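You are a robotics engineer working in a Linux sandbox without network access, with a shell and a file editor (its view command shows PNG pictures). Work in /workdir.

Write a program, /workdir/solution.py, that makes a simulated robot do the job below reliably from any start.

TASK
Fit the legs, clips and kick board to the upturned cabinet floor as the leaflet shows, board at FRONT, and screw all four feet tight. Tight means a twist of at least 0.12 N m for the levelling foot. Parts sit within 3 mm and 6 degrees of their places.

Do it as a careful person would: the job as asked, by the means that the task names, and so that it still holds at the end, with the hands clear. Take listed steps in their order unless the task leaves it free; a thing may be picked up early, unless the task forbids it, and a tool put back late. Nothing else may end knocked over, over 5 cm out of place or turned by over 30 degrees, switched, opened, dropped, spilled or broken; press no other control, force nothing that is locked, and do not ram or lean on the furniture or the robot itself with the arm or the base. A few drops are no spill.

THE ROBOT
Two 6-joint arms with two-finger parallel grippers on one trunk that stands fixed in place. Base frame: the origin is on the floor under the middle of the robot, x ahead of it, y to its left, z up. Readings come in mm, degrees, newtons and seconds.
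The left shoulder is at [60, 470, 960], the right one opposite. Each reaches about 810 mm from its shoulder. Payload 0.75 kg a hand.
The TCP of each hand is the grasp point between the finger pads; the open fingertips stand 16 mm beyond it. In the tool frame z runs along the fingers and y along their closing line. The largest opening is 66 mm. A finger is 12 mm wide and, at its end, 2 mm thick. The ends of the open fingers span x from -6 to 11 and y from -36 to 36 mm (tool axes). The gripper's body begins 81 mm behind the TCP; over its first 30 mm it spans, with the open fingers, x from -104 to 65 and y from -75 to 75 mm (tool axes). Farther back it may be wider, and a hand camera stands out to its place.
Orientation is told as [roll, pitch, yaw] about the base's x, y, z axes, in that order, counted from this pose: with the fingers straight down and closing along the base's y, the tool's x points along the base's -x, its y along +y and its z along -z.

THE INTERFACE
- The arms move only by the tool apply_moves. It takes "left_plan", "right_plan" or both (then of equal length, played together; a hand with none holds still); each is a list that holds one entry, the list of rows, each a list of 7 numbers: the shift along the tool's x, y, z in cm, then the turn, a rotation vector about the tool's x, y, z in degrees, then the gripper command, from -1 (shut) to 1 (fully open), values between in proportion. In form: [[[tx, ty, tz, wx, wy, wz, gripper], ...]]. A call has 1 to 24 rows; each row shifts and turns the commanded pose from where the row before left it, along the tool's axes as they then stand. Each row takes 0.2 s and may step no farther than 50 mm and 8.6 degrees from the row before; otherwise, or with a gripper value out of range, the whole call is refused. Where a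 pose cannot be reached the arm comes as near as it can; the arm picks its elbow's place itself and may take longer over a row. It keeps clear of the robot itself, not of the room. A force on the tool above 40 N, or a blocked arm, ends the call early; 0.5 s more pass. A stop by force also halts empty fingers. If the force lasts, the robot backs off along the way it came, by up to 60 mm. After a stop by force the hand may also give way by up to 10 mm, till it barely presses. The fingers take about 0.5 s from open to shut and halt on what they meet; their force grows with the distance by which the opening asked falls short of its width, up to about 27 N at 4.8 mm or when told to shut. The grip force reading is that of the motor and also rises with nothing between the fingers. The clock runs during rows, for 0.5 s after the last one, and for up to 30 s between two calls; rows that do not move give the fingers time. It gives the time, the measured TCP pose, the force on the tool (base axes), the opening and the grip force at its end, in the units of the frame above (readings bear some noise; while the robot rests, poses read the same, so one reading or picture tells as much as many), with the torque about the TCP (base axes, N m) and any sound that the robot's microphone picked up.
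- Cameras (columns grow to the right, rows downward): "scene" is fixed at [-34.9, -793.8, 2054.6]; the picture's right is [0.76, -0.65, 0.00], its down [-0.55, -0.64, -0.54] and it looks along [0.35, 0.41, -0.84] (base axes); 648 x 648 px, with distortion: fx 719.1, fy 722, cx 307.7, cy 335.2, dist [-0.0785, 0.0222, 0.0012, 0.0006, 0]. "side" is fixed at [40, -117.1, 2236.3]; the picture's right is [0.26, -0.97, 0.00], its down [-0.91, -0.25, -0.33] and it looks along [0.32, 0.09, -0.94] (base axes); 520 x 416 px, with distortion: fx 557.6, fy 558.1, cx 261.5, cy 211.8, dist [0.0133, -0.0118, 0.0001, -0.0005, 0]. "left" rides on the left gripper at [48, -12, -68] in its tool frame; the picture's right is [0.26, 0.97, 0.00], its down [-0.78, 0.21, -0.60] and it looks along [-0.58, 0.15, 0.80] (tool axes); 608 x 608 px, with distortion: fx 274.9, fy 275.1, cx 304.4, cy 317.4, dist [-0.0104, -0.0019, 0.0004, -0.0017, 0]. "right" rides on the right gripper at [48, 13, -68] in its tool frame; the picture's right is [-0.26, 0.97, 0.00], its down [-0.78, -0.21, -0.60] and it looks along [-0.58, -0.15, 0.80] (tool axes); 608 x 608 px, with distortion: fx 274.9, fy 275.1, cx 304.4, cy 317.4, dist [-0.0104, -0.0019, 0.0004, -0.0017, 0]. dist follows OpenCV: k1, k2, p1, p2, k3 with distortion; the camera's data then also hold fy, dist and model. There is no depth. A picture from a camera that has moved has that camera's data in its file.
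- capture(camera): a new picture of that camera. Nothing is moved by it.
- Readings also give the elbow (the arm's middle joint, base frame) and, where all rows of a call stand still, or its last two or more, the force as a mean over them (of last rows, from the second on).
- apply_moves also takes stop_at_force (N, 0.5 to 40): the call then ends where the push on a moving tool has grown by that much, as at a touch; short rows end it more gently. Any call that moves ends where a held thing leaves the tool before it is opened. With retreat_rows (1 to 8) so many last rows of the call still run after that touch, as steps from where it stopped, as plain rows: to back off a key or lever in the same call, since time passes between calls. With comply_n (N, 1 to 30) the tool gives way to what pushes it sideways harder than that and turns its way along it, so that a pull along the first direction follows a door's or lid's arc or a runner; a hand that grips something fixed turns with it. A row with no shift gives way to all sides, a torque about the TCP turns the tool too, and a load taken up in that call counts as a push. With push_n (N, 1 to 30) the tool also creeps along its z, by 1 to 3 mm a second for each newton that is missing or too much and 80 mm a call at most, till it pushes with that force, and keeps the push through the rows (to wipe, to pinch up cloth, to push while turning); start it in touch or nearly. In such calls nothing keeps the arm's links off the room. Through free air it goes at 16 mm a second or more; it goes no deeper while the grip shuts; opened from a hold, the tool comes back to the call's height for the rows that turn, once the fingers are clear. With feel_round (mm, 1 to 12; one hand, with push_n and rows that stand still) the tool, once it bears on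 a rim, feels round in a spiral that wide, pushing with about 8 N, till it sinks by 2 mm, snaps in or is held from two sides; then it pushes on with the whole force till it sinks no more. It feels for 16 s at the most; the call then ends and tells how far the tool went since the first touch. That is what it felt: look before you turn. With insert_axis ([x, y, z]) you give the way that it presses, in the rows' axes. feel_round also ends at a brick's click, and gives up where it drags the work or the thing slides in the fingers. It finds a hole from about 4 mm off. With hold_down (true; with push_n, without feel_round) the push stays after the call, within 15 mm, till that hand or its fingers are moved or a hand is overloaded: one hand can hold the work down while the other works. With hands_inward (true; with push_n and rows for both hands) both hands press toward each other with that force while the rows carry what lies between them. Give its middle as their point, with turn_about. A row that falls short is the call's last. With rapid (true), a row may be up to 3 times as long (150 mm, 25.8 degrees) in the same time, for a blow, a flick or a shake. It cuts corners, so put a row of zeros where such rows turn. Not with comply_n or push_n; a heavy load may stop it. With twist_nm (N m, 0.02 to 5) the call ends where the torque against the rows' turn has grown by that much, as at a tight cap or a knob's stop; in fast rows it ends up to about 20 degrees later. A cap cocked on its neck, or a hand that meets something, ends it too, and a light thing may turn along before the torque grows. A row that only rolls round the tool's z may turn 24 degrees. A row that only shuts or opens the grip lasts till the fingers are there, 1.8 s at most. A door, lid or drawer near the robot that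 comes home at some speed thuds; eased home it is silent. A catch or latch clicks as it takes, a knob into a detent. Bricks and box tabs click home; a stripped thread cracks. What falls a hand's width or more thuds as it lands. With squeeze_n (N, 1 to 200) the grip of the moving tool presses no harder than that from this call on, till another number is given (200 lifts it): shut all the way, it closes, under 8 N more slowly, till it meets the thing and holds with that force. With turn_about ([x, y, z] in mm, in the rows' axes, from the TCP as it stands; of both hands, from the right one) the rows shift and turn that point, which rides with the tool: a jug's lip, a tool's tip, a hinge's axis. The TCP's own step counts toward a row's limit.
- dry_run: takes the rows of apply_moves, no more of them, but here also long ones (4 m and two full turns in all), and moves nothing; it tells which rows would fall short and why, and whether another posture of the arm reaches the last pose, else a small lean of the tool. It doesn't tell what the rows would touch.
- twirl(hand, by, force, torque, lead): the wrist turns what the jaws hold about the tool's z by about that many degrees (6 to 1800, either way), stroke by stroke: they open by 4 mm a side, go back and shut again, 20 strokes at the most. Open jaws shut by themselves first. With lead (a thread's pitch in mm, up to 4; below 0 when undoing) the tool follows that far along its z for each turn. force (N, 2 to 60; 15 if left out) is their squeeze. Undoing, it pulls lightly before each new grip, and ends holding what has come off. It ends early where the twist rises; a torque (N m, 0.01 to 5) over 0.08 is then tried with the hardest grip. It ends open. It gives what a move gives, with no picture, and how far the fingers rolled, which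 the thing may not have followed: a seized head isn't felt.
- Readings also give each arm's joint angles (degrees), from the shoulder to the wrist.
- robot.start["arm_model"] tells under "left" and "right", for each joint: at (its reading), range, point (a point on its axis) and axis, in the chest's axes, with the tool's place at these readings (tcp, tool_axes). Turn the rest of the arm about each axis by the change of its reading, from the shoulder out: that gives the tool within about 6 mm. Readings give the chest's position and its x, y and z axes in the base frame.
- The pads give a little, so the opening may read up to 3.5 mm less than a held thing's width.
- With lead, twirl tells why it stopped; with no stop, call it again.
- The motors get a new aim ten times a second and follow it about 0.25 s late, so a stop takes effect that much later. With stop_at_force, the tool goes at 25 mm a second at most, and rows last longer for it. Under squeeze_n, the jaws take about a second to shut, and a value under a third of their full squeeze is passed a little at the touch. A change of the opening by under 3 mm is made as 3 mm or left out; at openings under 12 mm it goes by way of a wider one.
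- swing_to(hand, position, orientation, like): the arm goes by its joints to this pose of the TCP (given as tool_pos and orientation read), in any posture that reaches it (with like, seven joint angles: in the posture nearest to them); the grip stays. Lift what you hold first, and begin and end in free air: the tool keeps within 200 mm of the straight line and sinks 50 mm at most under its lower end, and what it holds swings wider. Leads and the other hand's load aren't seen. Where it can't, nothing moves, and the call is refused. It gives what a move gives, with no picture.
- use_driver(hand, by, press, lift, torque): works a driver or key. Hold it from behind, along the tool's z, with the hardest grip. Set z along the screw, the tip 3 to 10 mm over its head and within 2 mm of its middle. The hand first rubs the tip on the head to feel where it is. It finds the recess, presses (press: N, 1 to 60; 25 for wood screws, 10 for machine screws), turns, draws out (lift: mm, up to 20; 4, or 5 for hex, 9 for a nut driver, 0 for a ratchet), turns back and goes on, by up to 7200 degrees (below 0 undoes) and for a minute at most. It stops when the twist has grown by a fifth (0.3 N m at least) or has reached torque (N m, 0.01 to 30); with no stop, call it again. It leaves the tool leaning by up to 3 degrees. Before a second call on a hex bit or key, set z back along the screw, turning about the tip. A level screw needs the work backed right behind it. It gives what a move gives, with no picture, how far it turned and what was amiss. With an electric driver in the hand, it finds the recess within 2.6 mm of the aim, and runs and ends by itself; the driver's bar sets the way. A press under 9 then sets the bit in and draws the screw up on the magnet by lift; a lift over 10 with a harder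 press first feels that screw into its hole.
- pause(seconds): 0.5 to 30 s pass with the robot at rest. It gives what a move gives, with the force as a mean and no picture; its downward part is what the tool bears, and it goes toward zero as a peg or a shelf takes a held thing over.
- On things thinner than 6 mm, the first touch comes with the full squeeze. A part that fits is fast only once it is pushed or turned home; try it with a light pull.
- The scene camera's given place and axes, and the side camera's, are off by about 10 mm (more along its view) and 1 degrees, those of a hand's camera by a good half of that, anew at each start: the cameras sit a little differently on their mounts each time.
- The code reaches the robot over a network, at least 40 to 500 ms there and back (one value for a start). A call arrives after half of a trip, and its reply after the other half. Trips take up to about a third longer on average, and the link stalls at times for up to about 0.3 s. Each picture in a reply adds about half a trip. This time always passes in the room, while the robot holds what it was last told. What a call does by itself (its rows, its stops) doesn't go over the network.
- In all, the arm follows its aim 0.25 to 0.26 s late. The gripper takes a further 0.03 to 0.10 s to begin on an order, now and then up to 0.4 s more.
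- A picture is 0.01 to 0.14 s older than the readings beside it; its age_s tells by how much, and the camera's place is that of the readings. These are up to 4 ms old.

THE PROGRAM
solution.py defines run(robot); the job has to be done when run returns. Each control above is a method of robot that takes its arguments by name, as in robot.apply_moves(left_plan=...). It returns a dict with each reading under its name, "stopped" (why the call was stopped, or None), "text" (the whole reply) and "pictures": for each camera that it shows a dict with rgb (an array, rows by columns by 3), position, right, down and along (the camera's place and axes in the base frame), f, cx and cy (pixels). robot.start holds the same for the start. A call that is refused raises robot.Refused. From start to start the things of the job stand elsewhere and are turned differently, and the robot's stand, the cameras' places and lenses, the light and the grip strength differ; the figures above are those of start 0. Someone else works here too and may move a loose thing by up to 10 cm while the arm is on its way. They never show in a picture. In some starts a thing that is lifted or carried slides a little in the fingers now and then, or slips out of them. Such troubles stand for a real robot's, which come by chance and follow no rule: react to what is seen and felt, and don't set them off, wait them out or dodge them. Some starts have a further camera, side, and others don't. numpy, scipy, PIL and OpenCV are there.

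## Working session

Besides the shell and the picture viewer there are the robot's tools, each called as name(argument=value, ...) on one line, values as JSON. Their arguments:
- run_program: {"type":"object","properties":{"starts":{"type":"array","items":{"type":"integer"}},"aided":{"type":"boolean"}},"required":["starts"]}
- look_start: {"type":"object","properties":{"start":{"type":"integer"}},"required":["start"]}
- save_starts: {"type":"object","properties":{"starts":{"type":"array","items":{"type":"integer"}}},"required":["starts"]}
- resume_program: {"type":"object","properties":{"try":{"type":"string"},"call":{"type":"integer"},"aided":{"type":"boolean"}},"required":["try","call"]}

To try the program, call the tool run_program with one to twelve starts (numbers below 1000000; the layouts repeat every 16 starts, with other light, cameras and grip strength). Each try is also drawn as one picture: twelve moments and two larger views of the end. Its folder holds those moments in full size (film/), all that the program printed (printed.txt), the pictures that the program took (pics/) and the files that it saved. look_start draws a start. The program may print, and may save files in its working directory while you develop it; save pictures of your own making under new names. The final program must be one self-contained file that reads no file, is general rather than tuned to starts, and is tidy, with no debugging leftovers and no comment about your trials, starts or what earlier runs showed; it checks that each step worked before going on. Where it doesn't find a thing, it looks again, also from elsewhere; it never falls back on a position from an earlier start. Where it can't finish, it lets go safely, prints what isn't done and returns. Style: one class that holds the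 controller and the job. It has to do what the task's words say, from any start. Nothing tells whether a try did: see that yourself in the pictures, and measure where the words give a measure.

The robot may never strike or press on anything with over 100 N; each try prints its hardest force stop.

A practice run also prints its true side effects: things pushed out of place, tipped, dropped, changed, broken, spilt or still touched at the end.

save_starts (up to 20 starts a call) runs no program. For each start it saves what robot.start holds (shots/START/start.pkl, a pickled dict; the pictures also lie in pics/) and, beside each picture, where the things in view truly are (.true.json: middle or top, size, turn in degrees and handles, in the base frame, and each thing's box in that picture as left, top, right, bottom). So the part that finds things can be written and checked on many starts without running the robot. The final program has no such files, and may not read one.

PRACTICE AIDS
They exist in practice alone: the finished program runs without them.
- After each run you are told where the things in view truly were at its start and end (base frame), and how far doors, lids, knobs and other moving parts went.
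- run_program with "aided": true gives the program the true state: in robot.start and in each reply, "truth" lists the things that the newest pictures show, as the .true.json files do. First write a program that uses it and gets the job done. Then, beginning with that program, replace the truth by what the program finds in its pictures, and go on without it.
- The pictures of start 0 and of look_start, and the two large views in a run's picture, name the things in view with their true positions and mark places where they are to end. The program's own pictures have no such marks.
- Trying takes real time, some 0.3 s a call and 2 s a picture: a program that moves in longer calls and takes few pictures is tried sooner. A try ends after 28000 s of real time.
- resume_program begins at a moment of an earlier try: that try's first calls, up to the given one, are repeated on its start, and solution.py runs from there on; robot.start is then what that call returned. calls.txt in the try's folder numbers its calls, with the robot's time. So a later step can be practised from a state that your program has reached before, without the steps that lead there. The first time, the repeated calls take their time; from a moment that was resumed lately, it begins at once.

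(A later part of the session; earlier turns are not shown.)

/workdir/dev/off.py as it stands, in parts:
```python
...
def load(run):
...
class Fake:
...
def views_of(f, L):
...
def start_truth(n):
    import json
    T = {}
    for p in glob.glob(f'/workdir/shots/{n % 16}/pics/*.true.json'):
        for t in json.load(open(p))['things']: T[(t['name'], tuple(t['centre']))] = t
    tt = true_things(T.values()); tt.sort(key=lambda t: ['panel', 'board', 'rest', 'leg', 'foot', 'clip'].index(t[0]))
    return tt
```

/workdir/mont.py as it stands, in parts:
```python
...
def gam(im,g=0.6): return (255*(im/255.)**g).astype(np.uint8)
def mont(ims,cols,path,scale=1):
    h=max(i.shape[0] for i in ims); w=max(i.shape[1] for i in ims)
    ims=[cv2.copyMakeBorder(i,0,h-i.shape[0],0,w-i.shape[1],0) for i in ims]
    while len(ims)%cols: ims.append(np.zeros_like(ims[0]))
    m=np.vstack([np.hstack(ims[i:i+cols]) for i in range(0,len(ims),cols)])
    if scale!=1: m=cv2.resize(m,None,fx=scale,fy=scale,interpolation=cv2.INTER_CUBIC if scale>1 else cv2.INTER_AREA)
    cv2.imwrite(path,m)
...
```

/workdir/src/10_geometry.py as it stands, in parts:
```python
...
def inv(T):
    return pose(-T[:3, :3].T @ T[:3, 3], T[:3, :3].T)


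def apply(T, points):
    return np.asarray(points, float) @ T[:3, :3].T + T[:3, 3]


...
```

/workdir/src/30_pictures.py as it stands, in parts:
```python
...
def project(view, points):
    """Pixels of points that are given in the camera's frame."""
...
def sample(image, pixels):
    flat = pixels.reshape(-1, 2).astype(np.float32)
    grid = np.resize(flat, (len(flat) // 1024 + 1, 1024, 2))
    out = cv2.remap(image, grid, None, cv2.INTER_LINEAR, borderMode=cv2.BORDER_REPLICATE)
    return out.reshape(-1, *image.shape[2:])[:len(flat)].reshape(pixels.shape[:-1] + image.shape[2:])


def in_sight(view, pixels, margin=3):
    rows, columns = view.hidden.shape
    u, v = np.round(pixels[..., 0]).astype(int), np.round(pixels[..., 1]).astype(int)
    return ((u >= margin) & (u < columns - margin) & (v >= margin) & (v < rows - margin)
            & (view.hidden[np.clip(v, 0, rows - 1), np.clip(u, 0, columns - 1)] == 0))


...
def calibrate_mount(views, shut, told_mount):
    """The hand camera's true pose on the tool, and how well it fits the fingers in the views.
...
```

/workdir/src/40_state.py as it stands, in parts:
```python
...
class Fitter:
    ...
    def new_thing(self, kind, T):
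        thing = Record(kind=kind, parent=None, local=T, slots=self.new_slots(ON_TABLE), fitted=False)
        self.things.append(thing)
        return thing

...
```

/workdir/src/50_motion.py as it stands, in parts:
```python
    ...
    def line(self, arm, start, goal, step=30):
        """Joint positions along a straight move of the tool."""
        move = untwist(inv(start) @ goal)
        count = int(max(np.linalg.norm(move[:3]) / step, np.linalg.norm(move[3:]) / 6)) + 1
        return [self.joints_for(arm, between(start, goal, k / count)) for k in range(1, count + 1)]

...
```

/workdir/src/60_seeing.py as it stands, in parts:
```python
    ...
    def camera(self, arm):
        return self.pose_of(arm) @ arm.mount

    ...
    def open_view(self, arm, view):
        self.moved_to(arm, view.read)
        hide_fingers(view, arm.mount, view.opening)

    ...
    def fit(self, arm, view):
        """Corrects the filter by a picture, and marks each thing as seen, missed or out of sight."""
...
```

```bash
cd /workdir; cat src/50_motion.py src/60_seeing.py; cat dev/rec.py dev/x1.py dev/off.py dev/draw.py mont.py
```

```text
    # ------------------------------------------------------------ moving

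    def note(self, arm, reply):
        self.reading = reply
        self.moved_to(arm, self.read_pose(arm.side))

    def width(self, arm):
        return self.reading[arm.side + '_width']

    def slack(self, arm, q, sense=0, push=0):
        """By how much the joints' aims must lead them: against sag, friction and a push down."""
        lever = levers(arm.shoulder, q, 120)
        lead = SAG * lever + (FRICTION + FRICTION_BY_LOAD * np.abs(lever)) * sense
        lead += np.where(sense > 0, arm.trim[1], np.where(sense < 0, arm.trim[0], arm.trim.mean(0)))
        return lead + push * levers(arm.shoulder, q) / STIFFNESS

    def take_over(self, arm):
        """Makes the commanded pose known by commanding the pose that the arm has."""
        T = forward(arm.shoulder, arm.q + self.slack(arm, arm.q))
        angles = Rotation.from_matrix(T[:3, :3] @ FINGERS_DOWN).as_euler('xyz', degrees=True)
        arm.command = T
        try:
            self.note(arm, self.robot.swing_to(hand=arm.side, position=T[:3, 3].tolist(),
                                               orientation=angles.tolist()))
        except self.robot.Refused:
            arm.command = self.read_pose(arm.side)

    def send(self, arm, steps, **options):
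        """Commands pairs of joint aims and finger opening; False if the robot broke off."""
        rows = []
        for aim, opening in steps:
            start, goal = arm.command, forward(arm.shoulder, aim)
            step = untwist(inv(start) @ goal)
            count = int(max(np.linalg.norm(step[:3]) / 49, np.linalg.norm(step[3:]) / 8.5)) + 1
            for k in range(1, count + 1):
                T = between(start, goal, k / count)
                row = untwist(inv(arm.command) @ T) / (10, 10, 10, 1, 1, 1)
                rows.append(row.tolist() + [float(2 * opening / FULL_OPENING - 1)])
                arm.command, arm.opening = T, opening
        for k in range(0, len(rows), 24):
            self.note(arm, self.robot.apply_moves(**{arm.side + '_plan': [rows[k:k + 24]]}, **options))
            if self.reading['stopped'] or any('out of reach' in key for key in self.reading):
                self.take_over(arm)
                return False
        return True

    def aims(self, arm, path, start):
        """Aims that lead the joints along a path, and the way that each joint went last."""
        aims, sense = [], np.zeros(6)
        for q in path:
            going = np.abs(q - start) > 0.04
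            sense, start = np.where(going, np.sign(q - start), sense), np.where(going, q, start)
            aims.append(q + self.slack(arm, q, sense))
        return aims, sense

    def follow(self, arm, path, opening=None, free=True):
        """Moves along joint positions and rests at the last; in free air it learns the friction."""
        opening = arm.opening if opening is None else opening
        aims, sense = self.aims(arm, path, arm.q)
        aims += [aims[-1], path[-1] + self.slack(arm, path[-1])]
        if not self.send(arm, [(aim, opening) for aim in aims]):
            return False
        if free:
            arm.trim += LEARNING * np.clip(path[-1] - arm.q, -1, 1) * [sense < 0, sense > 0]
        return True

    def line(self, arm, start, goal, step=30):
        """Joint positions along a straight move of the tool."""
        move = untwist(inv(start) @ goal)
        count = int(max(np.linalg.norm(move[:3]) / step, np.linalg.norm(move[3:]) / 6)) + 1
        return [self.joints_for(arm, between(start, goal, k / count)) for k in range(1, count + 1)]

    def arc(self, arm, start, goal):
        """Joint positions along a move in which all joints turn evenly."""
        poses = [forward(arm.shoulder, q) for q in np.linspace(start, goal, 9)]
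        steps = np.array([untwist(inv(A) @ B) for A, B in zip(poses, poses[1:])])
        longest = 8 * np.linalg.norm(steps.reshape(-1, 2, 3), axis=2).max(0)
        count = int(max(*longest / (40, 7), np.abs(goal - start).max() / 12)) + 1
        return list(np.linspace(start, goal, count + 1)[1:])

    def set_fingers(self, arm, opening):
        aim = arm.q + self.slack(arm, arm.q)
        self.send(arm, [(aim, opening)] * 3)

    def shift(self, arm, T, step=30, **options):
        return self.follow(arm, self.line(arm, self.pose_of(arm), T, step), **options)

    # ------------------------------------------------------------ seeing

    def capture(self, arm):
        view = read_picture(self.robot.capture(camera=arm.side)['pictures'][arm.side])
        view.read, view.opening = view.told @ inv(arm.told_mount), self.width(arm)
        return view

    def camera(self, arm):
        return self.pose_of(arm) @ arm.mount

    def scene(self, arm):
        back = inv(self.camera(arm))
        return ([(thing.kind, back @ self.pose_of(thing)) for thing in self.things]
                + [('table', back @ pose((0, 0, TABLE_Z)))])

    def open_view(self, arm, view):
        self.moved_to(arm, view.read)
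        hide_fingers(view, arm.mount, view.opening)

    def correct(self, arm, view, chosen):
        """Moves all poses until the outlines of the chosen things fit; gives the new covariance."""
        size = len(self.covariance)
        errors = {i: self.errors_between(self.things[i], arm) for i in chosen}
        change, spread, scene = np.zeros(size), self.covariance, self.scene(arm)
        for i in chosen:
            T, E = scene[i][1], errors[i]
            outline = contour(view, scene, i)
            if len(outline.points) < FEW_POINTS:
                continue
            J, S = twist_rows(edge_rows(view, T, outline, 1), T), E @ spread @ E.T
            if np.mean((J @ S * J).sum(1)) > 1.5 ** 2:
                step, support = align(view, T, outline, 2 * S)
                if support > 0.25:
                    A = 30 * J.T @ J / len(J)
                    gain = spread @ E.T @ np.linalg.solve(np.eye(6) + A @ S, A)
                    self.nudge(gain @ step)
                    change, spread, scene = change + gain @ step, spread - gain @ E @ spread, self.scene(arm)
        shares = {}
        for reach in (4, 4, 3, 2.5, 2, 2):
            scene = self.scene(arm)
            if reach in (4, 2.5):
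                outlines = {i: contour(view, scene, i) for i in chosen}
            information, pull, shares = np.zeros((size, size)), np.zeros(size), {}
            for i, outline in outlines.items():
                if len(outline.points) >= FEW_POINTS:
                    T, E = scene[i][1], errors[i]
                    rows = edge_rows(view, T, outline, reach)
                    J = twist_rows(rows, T)
                    weighted = J.T * rows.weight * EDGE_WEIGHT
                    limit = np.linalg.inv(np.eye(6) + weighted @ J * SHAPE_SPREAD ** 2)
                    information += E.T @ limit @ weighted @ J @ E
                    pull -= E.T @ limit @ weighted @ rows.miss
                    shares[i] = rows.share, len(J)
            spread = np.linalg.solve(np.eye(size) + self.covariance @ information, self.covariance)
            step = spread @ (pull + information @ change) - change
            self.nudge(step)
            change += step
        return (spread + spread.T) / 2, shares

    def fit(self, arm, view):
        """Corrects the filter by a picture, and marks each thing as seen, missed or out of sight."""
        errors, poses = [a.errors for a in self.arms], [thing.local for thing in self.things]
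        chosen, missed = list(range(len(self.things))), []
        while True:
            spread, shares = self.correct(arm, view, chosen)
            poor = [i for i, (share, _) in shares.items() if share < POOR_FIT]
            if not poor:
                break
            missed, chosen = missed + poor, [i for i in shares if i not in poor]
            for a, e in zip(self.arms, errors):
                a.errors = e
            for thing, T in zip(self.things, poses):
                thing.local = T
        self.covariance = spread
        for i, thing in enumerate(self.things):
            thing.seen, thing.missed = i in shares, i in missed
        return shares



# ======================================================================== development only
import pickle, time, traceback, sys, os
np.set_printoptions(precision=2, suppress=True, linewidth=200)


class Recorder:
    """Passes calls on to the robot and keeps the replies (without pixels)."""
    def __init__(s, robot):
        s.r = robot; s.Refused = robot.Refused; s.start = robot.start; s.n = 0
        s.log = [dict(name='start', args={}, reply=s.strip(robot.start))]
        s.truth = robot.start.get('truth')
    def strip(s, r):
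        r = dict(r); r['pictures'] = {c: {k: v for k, v in p.items() if k != 'rgb'} for c, p in r.get('pictures', {}).items()}
        return r
    def __getattr__(s, name):
        def call(**k):
            s.n += 1
            try: r = getattr(s.r, name)(**k)
            except s.Refused as e:
                print('!! refused', name, e); s.log.append(dict(name=name, args=k, refused=str(e))); raise
            s.log.append(dict(name=name, args=k, reply=s.strip(r)))
            if r.get('truth'): s.truth = r['truth']
            if r.get('stopped'): print(f'!! [{s.n}] stopped:', r['stopped'])
            for key in r:
                if 'reach' in key or 'sound' in key or 'heard' in key: print(f'!! [{s.n}]', key, r[key])
            return r
        return call
    def save(s): pickle.dump(s.log, open('log.pkl', 'wb'))


def run(robot):
    R = Recorder(robot); f = Fitter(R); M = []
    try:
        for arm in f.arms:
            f.take_over(arm)
            if arm.outward < 0: f.follow(arm, f.arc(arm, arm.q, f.joints_for(arm, hand_pose((260, 450 * arm.outward, 1040), 0, 0))))
        for arm in f.arms:
            o = arm.outward
            for k, (p, h, t) in enumerate((((400, 170, 1020), -30, -5), ((440, 290, 990), 0, -5), ((520, 230, 960), -10, -5), ((330,250,920),-5,20))):
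                f.follow(arm, f.arc(arm, arm.q, f.joints_for(arm, hand_pose((p[0], p[1] * o, p[2]), h * o, t))))
                R.capture(camera=arm.side)
                if k == 0:
                    f.set_fingers(arm, 0); R.capture(camera=arm.side); f.set_fingers(arm, 66)
            f.follow(arm, f.arc(arm, arm.q, f.joints_for(arm, hand_pose((260, 450 * arm.outward, 1040), 0, 0))))
    finally:
        R.save()
"""Offline helpers: load the program and a recorded run."""
import glob, pickle, sys, time, os
import numpy as np, cv2
sys.path.insert(0, '/workdir')
from mont import mont, gam, plot
for f in sorted(glob.glob('/workdir/src/*.py')): pass
exec(compile(''.join(open(f).read() for f in sorted(glob.glob('/workdir/src/*.py'))), 'src', 'exec'))
exec(open('/workdir/dev/draw.py').read())
np.set_printoptions(precision=2, suppress=True, linewidth=200)

def load(run):
    L = pickle.load(open(run + '/log.pkl', 'rb'))
    files = {c: sorted(glob.glob(run + f'/pics/*_{c}.png'), key=lambda f: int(os.path.basename(f).split('_')[0])) for c in ('left', 'right')}
    for n, e in enumerate(L):
        for c, p in e.get('reply', {}).get('pictures', {}).items():
            if c in ('left', 'right'):
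                p['file'] = files[c].pop(0); p['rgb'] = cv2.imread(p['file'])[..., ::-1].copy()
    return L

class Fake:
    class Refused(Exception): pass
    def __init__(s, L): s.L = L; s.start = L[0]['reply']; s.n = 0
    def __getattr__(s, name):
        def call(**k):
            s.n += 1; e = s.L[s.n]; assert e['name'] == name, (s.n, name, e['name'])
            if 'refused' in e: raise s.Refused(e['refused'])
            return e['reply']
        return call

def views_of(f, L):
    out = {a.side: [] for a in f.arms}
    for n, e in enumerate(L):
        if e['name'] == 'capture':
            arm = f.arms[e['args']['camera'] == 'right']; f.robot.n = n - 1
            v = f.capture(arm); v.n = n; out[arm.side].append(v)
        elif 'reply' in e: f.reading = e['reply']
    return out

def start_truth(n):
    import json
    T = {}
    for p in glob.glob(f'/workdir/shots/{n % 16}/pics/*.true.json'):
        for t in json.load(open(p))['things']: T[(t['name'], tuple(t['centre']))] = t
    tt = true_things(T.values()); tt.sort(key=lambda t: ['panel', 'board', 'rest', 'leg', 'foot', 'clip'].index(t[0]))
    return tt
NAMES = {'cabinet floor panel': 'panel', 'cabinet leg': 'leg', 'kick board clip': 'clip', 'oak kick board': 'board', 'levelling foot': 'foot', 'board rest': 'rest'}
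MIDDLE = dict(panel=(0, 0, 19), leg=(0, 0, 43), clip=(-11.75, 0, 7), board=(0, 0, 46), foot=(0, 0, 18), rest=(-7.5, 0, 13))
def true_things(truth):
    out = []
    for t in truth:
        k = NAMES.get(t['name'])
        if k: out.append((k, upright(t['centre'], t['yaw'] + 90) @ pose(-np.array(MIDDLE[k])), t.get('tilt', 0)))
    return out
def drawn(f, arm, view, scale=2, text=''):
    im = (255 * (view.image[..., ::-1] / 255.) ** 0.7).astype(np.uint8)
    im = cv2.resize(im, None, fx=scale, fy=scale, interpolation=cv2.INTER_CUBIC)
    scene = f.scene(arm)
    P = lambda p: tuple(np.round(((p + 0.5) * scale - 0.5) * 8).astype(int).tolist())
    for i in range(len(f.things)):
        o = contour(view, scene, i)
        if len(o.points) < 3: continue
        r = edge_rows(view, scene[i][1], o, 2); px = project(view, r.points)
        for p, w, m in zip(px, r.weight, r.miss):
            cv2.circle(im, P(p), 6, (0, 255, 0) if w > 0.1 and abs(m) < 1.2 else (0, 0, 255), -1, cv2.LINE_AA, 3)
    cv2.putText(im, text, (5, 22), 0, 0.7, (0, 255, 255), 2)
    return im
import cv2,numpy as np,sys
def gam(im,g=0.6): return (255*(im/255.)**g).astype(np.uint8)
def mont(ims,cols,path,scale=1):
    h=max(i.shape[0] for i in ims); w=max(i.shape[1] for i in ims)
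    ims=[cv2.copyMakeBorder(i,0,h-i.shape[0],0,w-i.shape[1],0) for i in ims]
    while len(ims)%cols: ims.append(np.zeros_like(ims[0]))
    m=np.vstack([np.hstack(ims[i:i+cols]) for i in range(0,len(ims),cols)])
    if scale!=1: m=cv2.resize(m,None,fx=scale,fy=scale,interpolation=cv2.INTER_CUBIC if scale>1 else cv2.INTER_AREA)
    cv2.imwrite(path,m)
def plot(x,y,c=None,title='',W=260,H=220,line=False):
    x=np.asarray(x,float);y=np.asarray(y,float)
    im=np.full((H,W,3),255,np.uint8); x0,x1,y0,y1=np.nanmin(x),np.nanmax(x),np.nanmin(y),np.nanmax(y)
    X=lambda v:int(40+(v-x0)/(x1-x0+1e-9)*(W-50)); Y=lambda v:int(H-20-(v-y0)/(y1-y0+1e-9)*(H-42))
    if x0<0<x1: cv2.line(im,(X(0),20),(X(0),H-20),(200,200,200))
    if y0<0<y1: cv2.line(im,(40,Y(0)),(W-10,Y(0)),(200,200,200))
    cols=[(200,0,0),(0,0,220),(0,150,0),(0,150,200),(150,0,150),(0,0,0)]
    for i in range(len(x)):
        if np.isfinite(x[i]+y[i]):
            cv2.circle(im,(X(x[i]),Y(y[i])),2,cols[int(c[i])%6 if c is not None else 0],-1)
            if line and i: cv2.line(im,(X(x[i-1]),Y(y[i-1])),(X(x[i]),Y(y[i])),(150,150,150))
    T=lambda s,p:cv2.putText(im,s,p,0,0.38,(0,0,0),1,cv2.LINE_AA)
    T(title,(40,12));T(f'{x0:.3g}',(35,H-5));T(f'{x1:.3g}',(W-40,H-5));T(f'{y0:.3g}',(0,H-20));T(f'{y1:.3g}',(0,28))
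    return im
if __name__=='__main__':
    d=sys.argv[1]; cols=int(sys.argv[2]); sc=float(sys.argv[3])
    import glob
    ims=[]
    for n in sys.argv[4:]:
        f=glob.glob(f'{d}/pics/{n}*.png')[0]
        im=gam(cv2.imread(f)); cv2.putText(im,n,(5,20),0,0.6,(0,255,255),2); ims.append(im)
    mont(ims,cols,'v/a.png',sc)
```

View /workdir/start0/pics/000_scene.png

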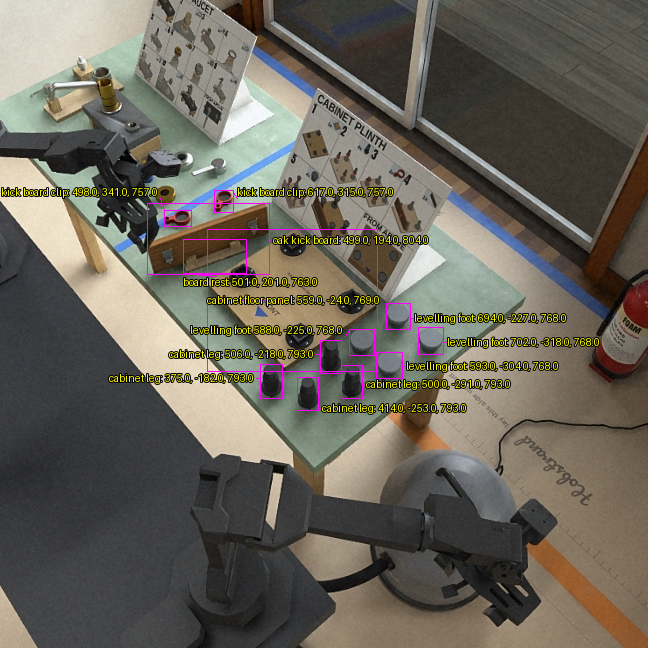

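```bash
cd /workdir; cat dev/t5.py; ls runs/007_start1 runs/007_start1/pics; python3 mont.py runs/007_start1 5 0.62 $(ls runs/007_start1/pics | grep png | grep -v '^000' | cut -d_ -f1)
```

```text
exec(open('/workdir/dev/off.py').read())
S={}
for run in sorted(glob.glob('runs/007_*')):
    n=int(run.split('start')[1]); L=load(run); f=Fitter(Fake(L)); V=views_of(f,L); tt=start_truth(n)
    for k,T,_ in tt: f.new_thing(k,T)
    for arm in f.arms:
        vs=V[arm.side]; shut=vs.pop(1)
        arm.mount,sh=calibrate_mount(vs,shut,arm.told_mount); print(n,arm.side,untwist(inv(arm.told_mount)@arm.mount),round(sh,2),end=' ')
        for v in vs:
            f.open_view(arm,v); s=f.fit(arm,v); print([t.kind for t in f.things if t.missed] or '',end='')
            px=np.mgrid[2:608:3,2:608:3].reshape(2,-1).T.astype(float); px=px[in_sight(v,px)]; rays=rays_of(v,px)
            d,face,idx=cast(f.scene(arm),rays); W=apply(f.camera(arm),rays*np.minimum(d,2000)[:,None])
            ok=(W[:,0]>385)&(W[:,0]<700)&(W[:,1]>-300)&(W[:,1]<370)
            c=np.log(sample(cv2.GaussianBlur(v.image,(0,0),1),px)+10); ref=np.median(c[ok&(face//2==3)],0)
            for fa in np.unique(face[ok]): S.setdefault(fa,[]).append((c[ok&(face==fa)]-ref)[::3 if fa//2 in (2,3) else 1])
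            S.setdefault(99,[]).append(ref[None])
        print('err',arm.errors[3:9])
    print('    worst',max((round(float(np.linalg.norm(th.local[:3,3]-T[:3,3]-(f.things[0].local[:3,3]-tt[0][1][:3,3]))),1),k) for th,(k,T,_) in zip(f.things,tt)))
for fa in sorted(S):
    a=np.vstack(S[fa]); F=np.c_[a.mean(1),a[:,1]-(a[:,0]+a[:,2])/2,a[:,0]-a[:,2]]
    print(MATERIALS[fa//2] if fa<99 else 'ref',fa%2,len(a),*[f'{nm} {np.percentile(F[:,k],[5,25,50,75,95])}' for k,nm in enumerate(('L','G','RB'))])
runs/007_start1:
calls.txt
film
film.png
log.pkl
pics
printed.txt
solution.py

runs/007_start1/pics:
000_left.json
000_left.png
000_right.json
000_right.png
000_scene.json
000_scene.png
000_side.json
000_side.png
006_left.json
006_left.png
008_left.json
008_left.png
012_left.json
012_left.png
014_left.json
014_left.png
016_left.json
016_left.png
021_right.json
021_right.png
023_right.json
023_right.png
027_right.json
027_right.png
029_right.json
029_right.png
031_right.json
031_right.png
```

View /workdir/v/a.png

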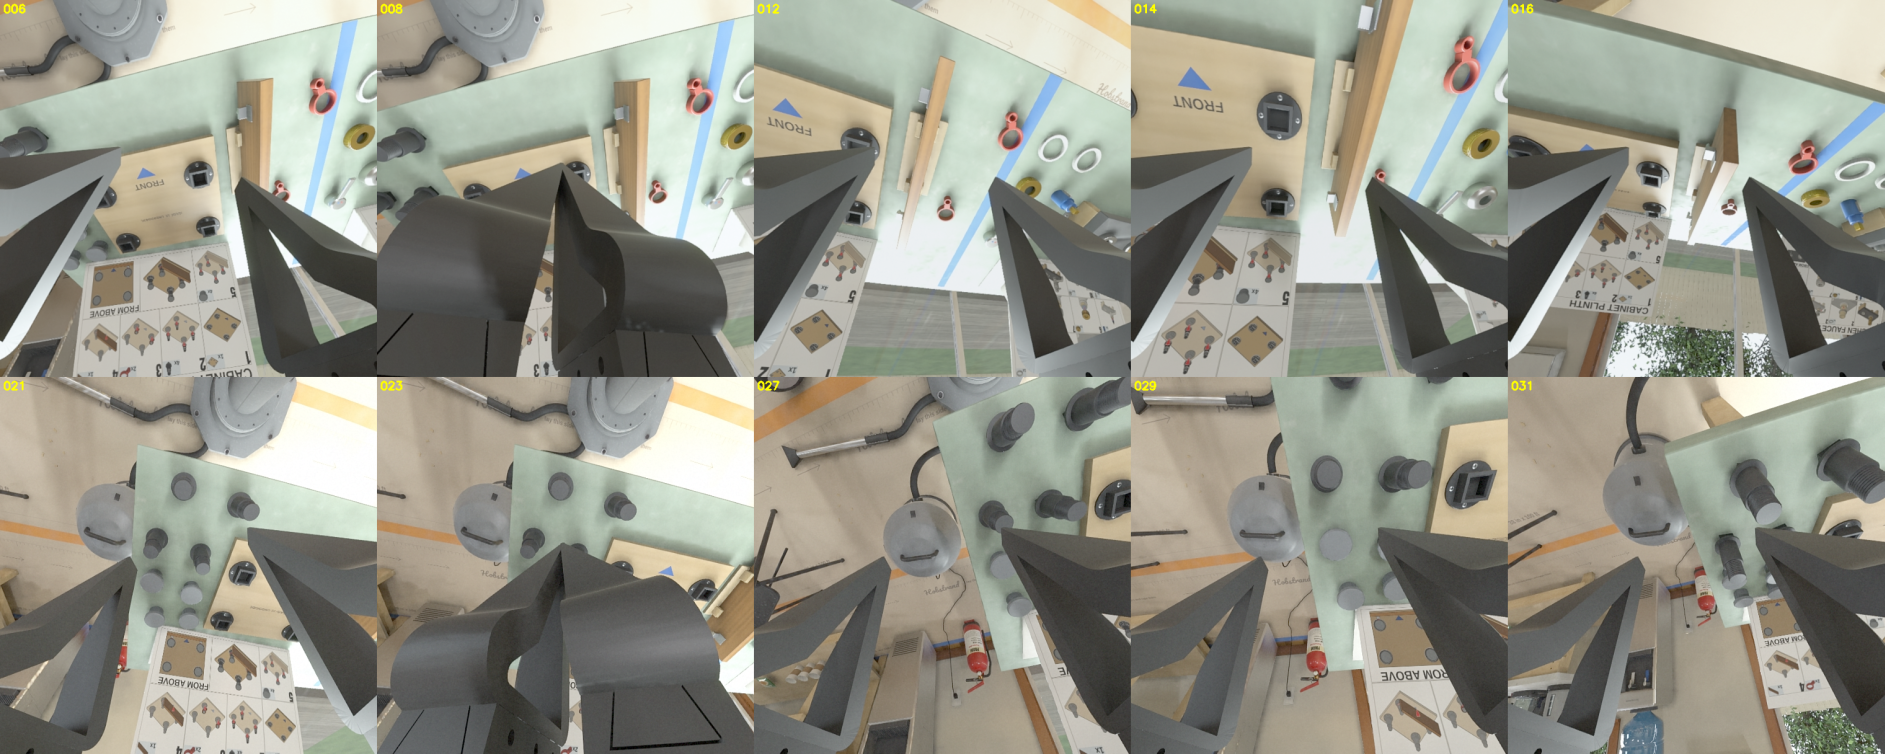

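```bash
cd /workdir; python3 - <<'E'
import json,glob
print(sorted({t['name'] for p in glob.glob('shots/*/pics/*.true.json') for t in json.load(open(p))['things']}))
E
cat > dev/t6.py <<'E'
exec(open('/workdir/dev/off.py').read())
ims=[]; keep={}
for run in sorted(glob.glob('runs/007_*'),key=lambda r:int(r.split('start')[1])):
    n=int(run.split('start')[1]); L=load(run); f=Fitter(Fake(L)); V=views_of(f,L); tt=start_truth(n)
    for k,T,_ in tt: f.new_thing(k,T)
    xs,ys=np.meshgrid(np.arange(900,280,-2.),np.arange(560,-460,-2.),indexing='ij'); W=np.dstack([xs,ys,0*xs+750])
    best=np.full(xs.shape,1e9); out=np.zeros(xs.shape+(3,),np.float32); keep[n]=[]
    for arm in f.arms:
        vs=V[arm.side]; shut=vs.pop(1)
        arm.mount,sh=calibrate_mount(vs,shut,arm.told_mount)
        for v in vs:
            f.open_view(arm,v); s=f.fit(arm,v); C=f.camera(arm); keep[n].append(C)
            p=apply(inv(C),W); px=project(v,p); ok=in_sight(v,px)&(p[...,2]>10)
            d=np.linalg.norm(W[...,:2]-C[:2,3],axis=2)/(C[2,3]-750); use=ok&(d<best); best[use]=d[use]; out[use]=sample(v.image,px)[use]
    im=gam(out[...,::-1],0.8).copy()
    for x in range(300,900,100): cv2.line(im,(0,(900-x)//2),(6,(900-x)//2),(0,0,255)); cv2.putText(im,str(x),(8,(900-x)//2+4),0,0.35,(0,0,255))
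    for y in range(-400,600,100): cv2.putText(im,str(y),((560-y)//2-10,305),0,0.35,(0,0,255)); cv2.line(im,((560-y)//2,285),((560-y)//2,295),(0,0,255))
    cv2.putText(im,str(n),(460,25),0,0.8,(0,255,255),2); ims.append(im)
mont(ims,3,'v/a.png'); pickle.dump(keep,open('cams007.pkl','wb'))
E
time python3 dev/t6.py
```

```text
['bearing ring', 'board rest', 'cabinet floor panel', 'cabinet leg', 'cartridge nut', 'kick board clip', 'levelling foot', 'oak kick board']
real	1m14.925s
user	2m0.654s
sys	0m2.135s
```

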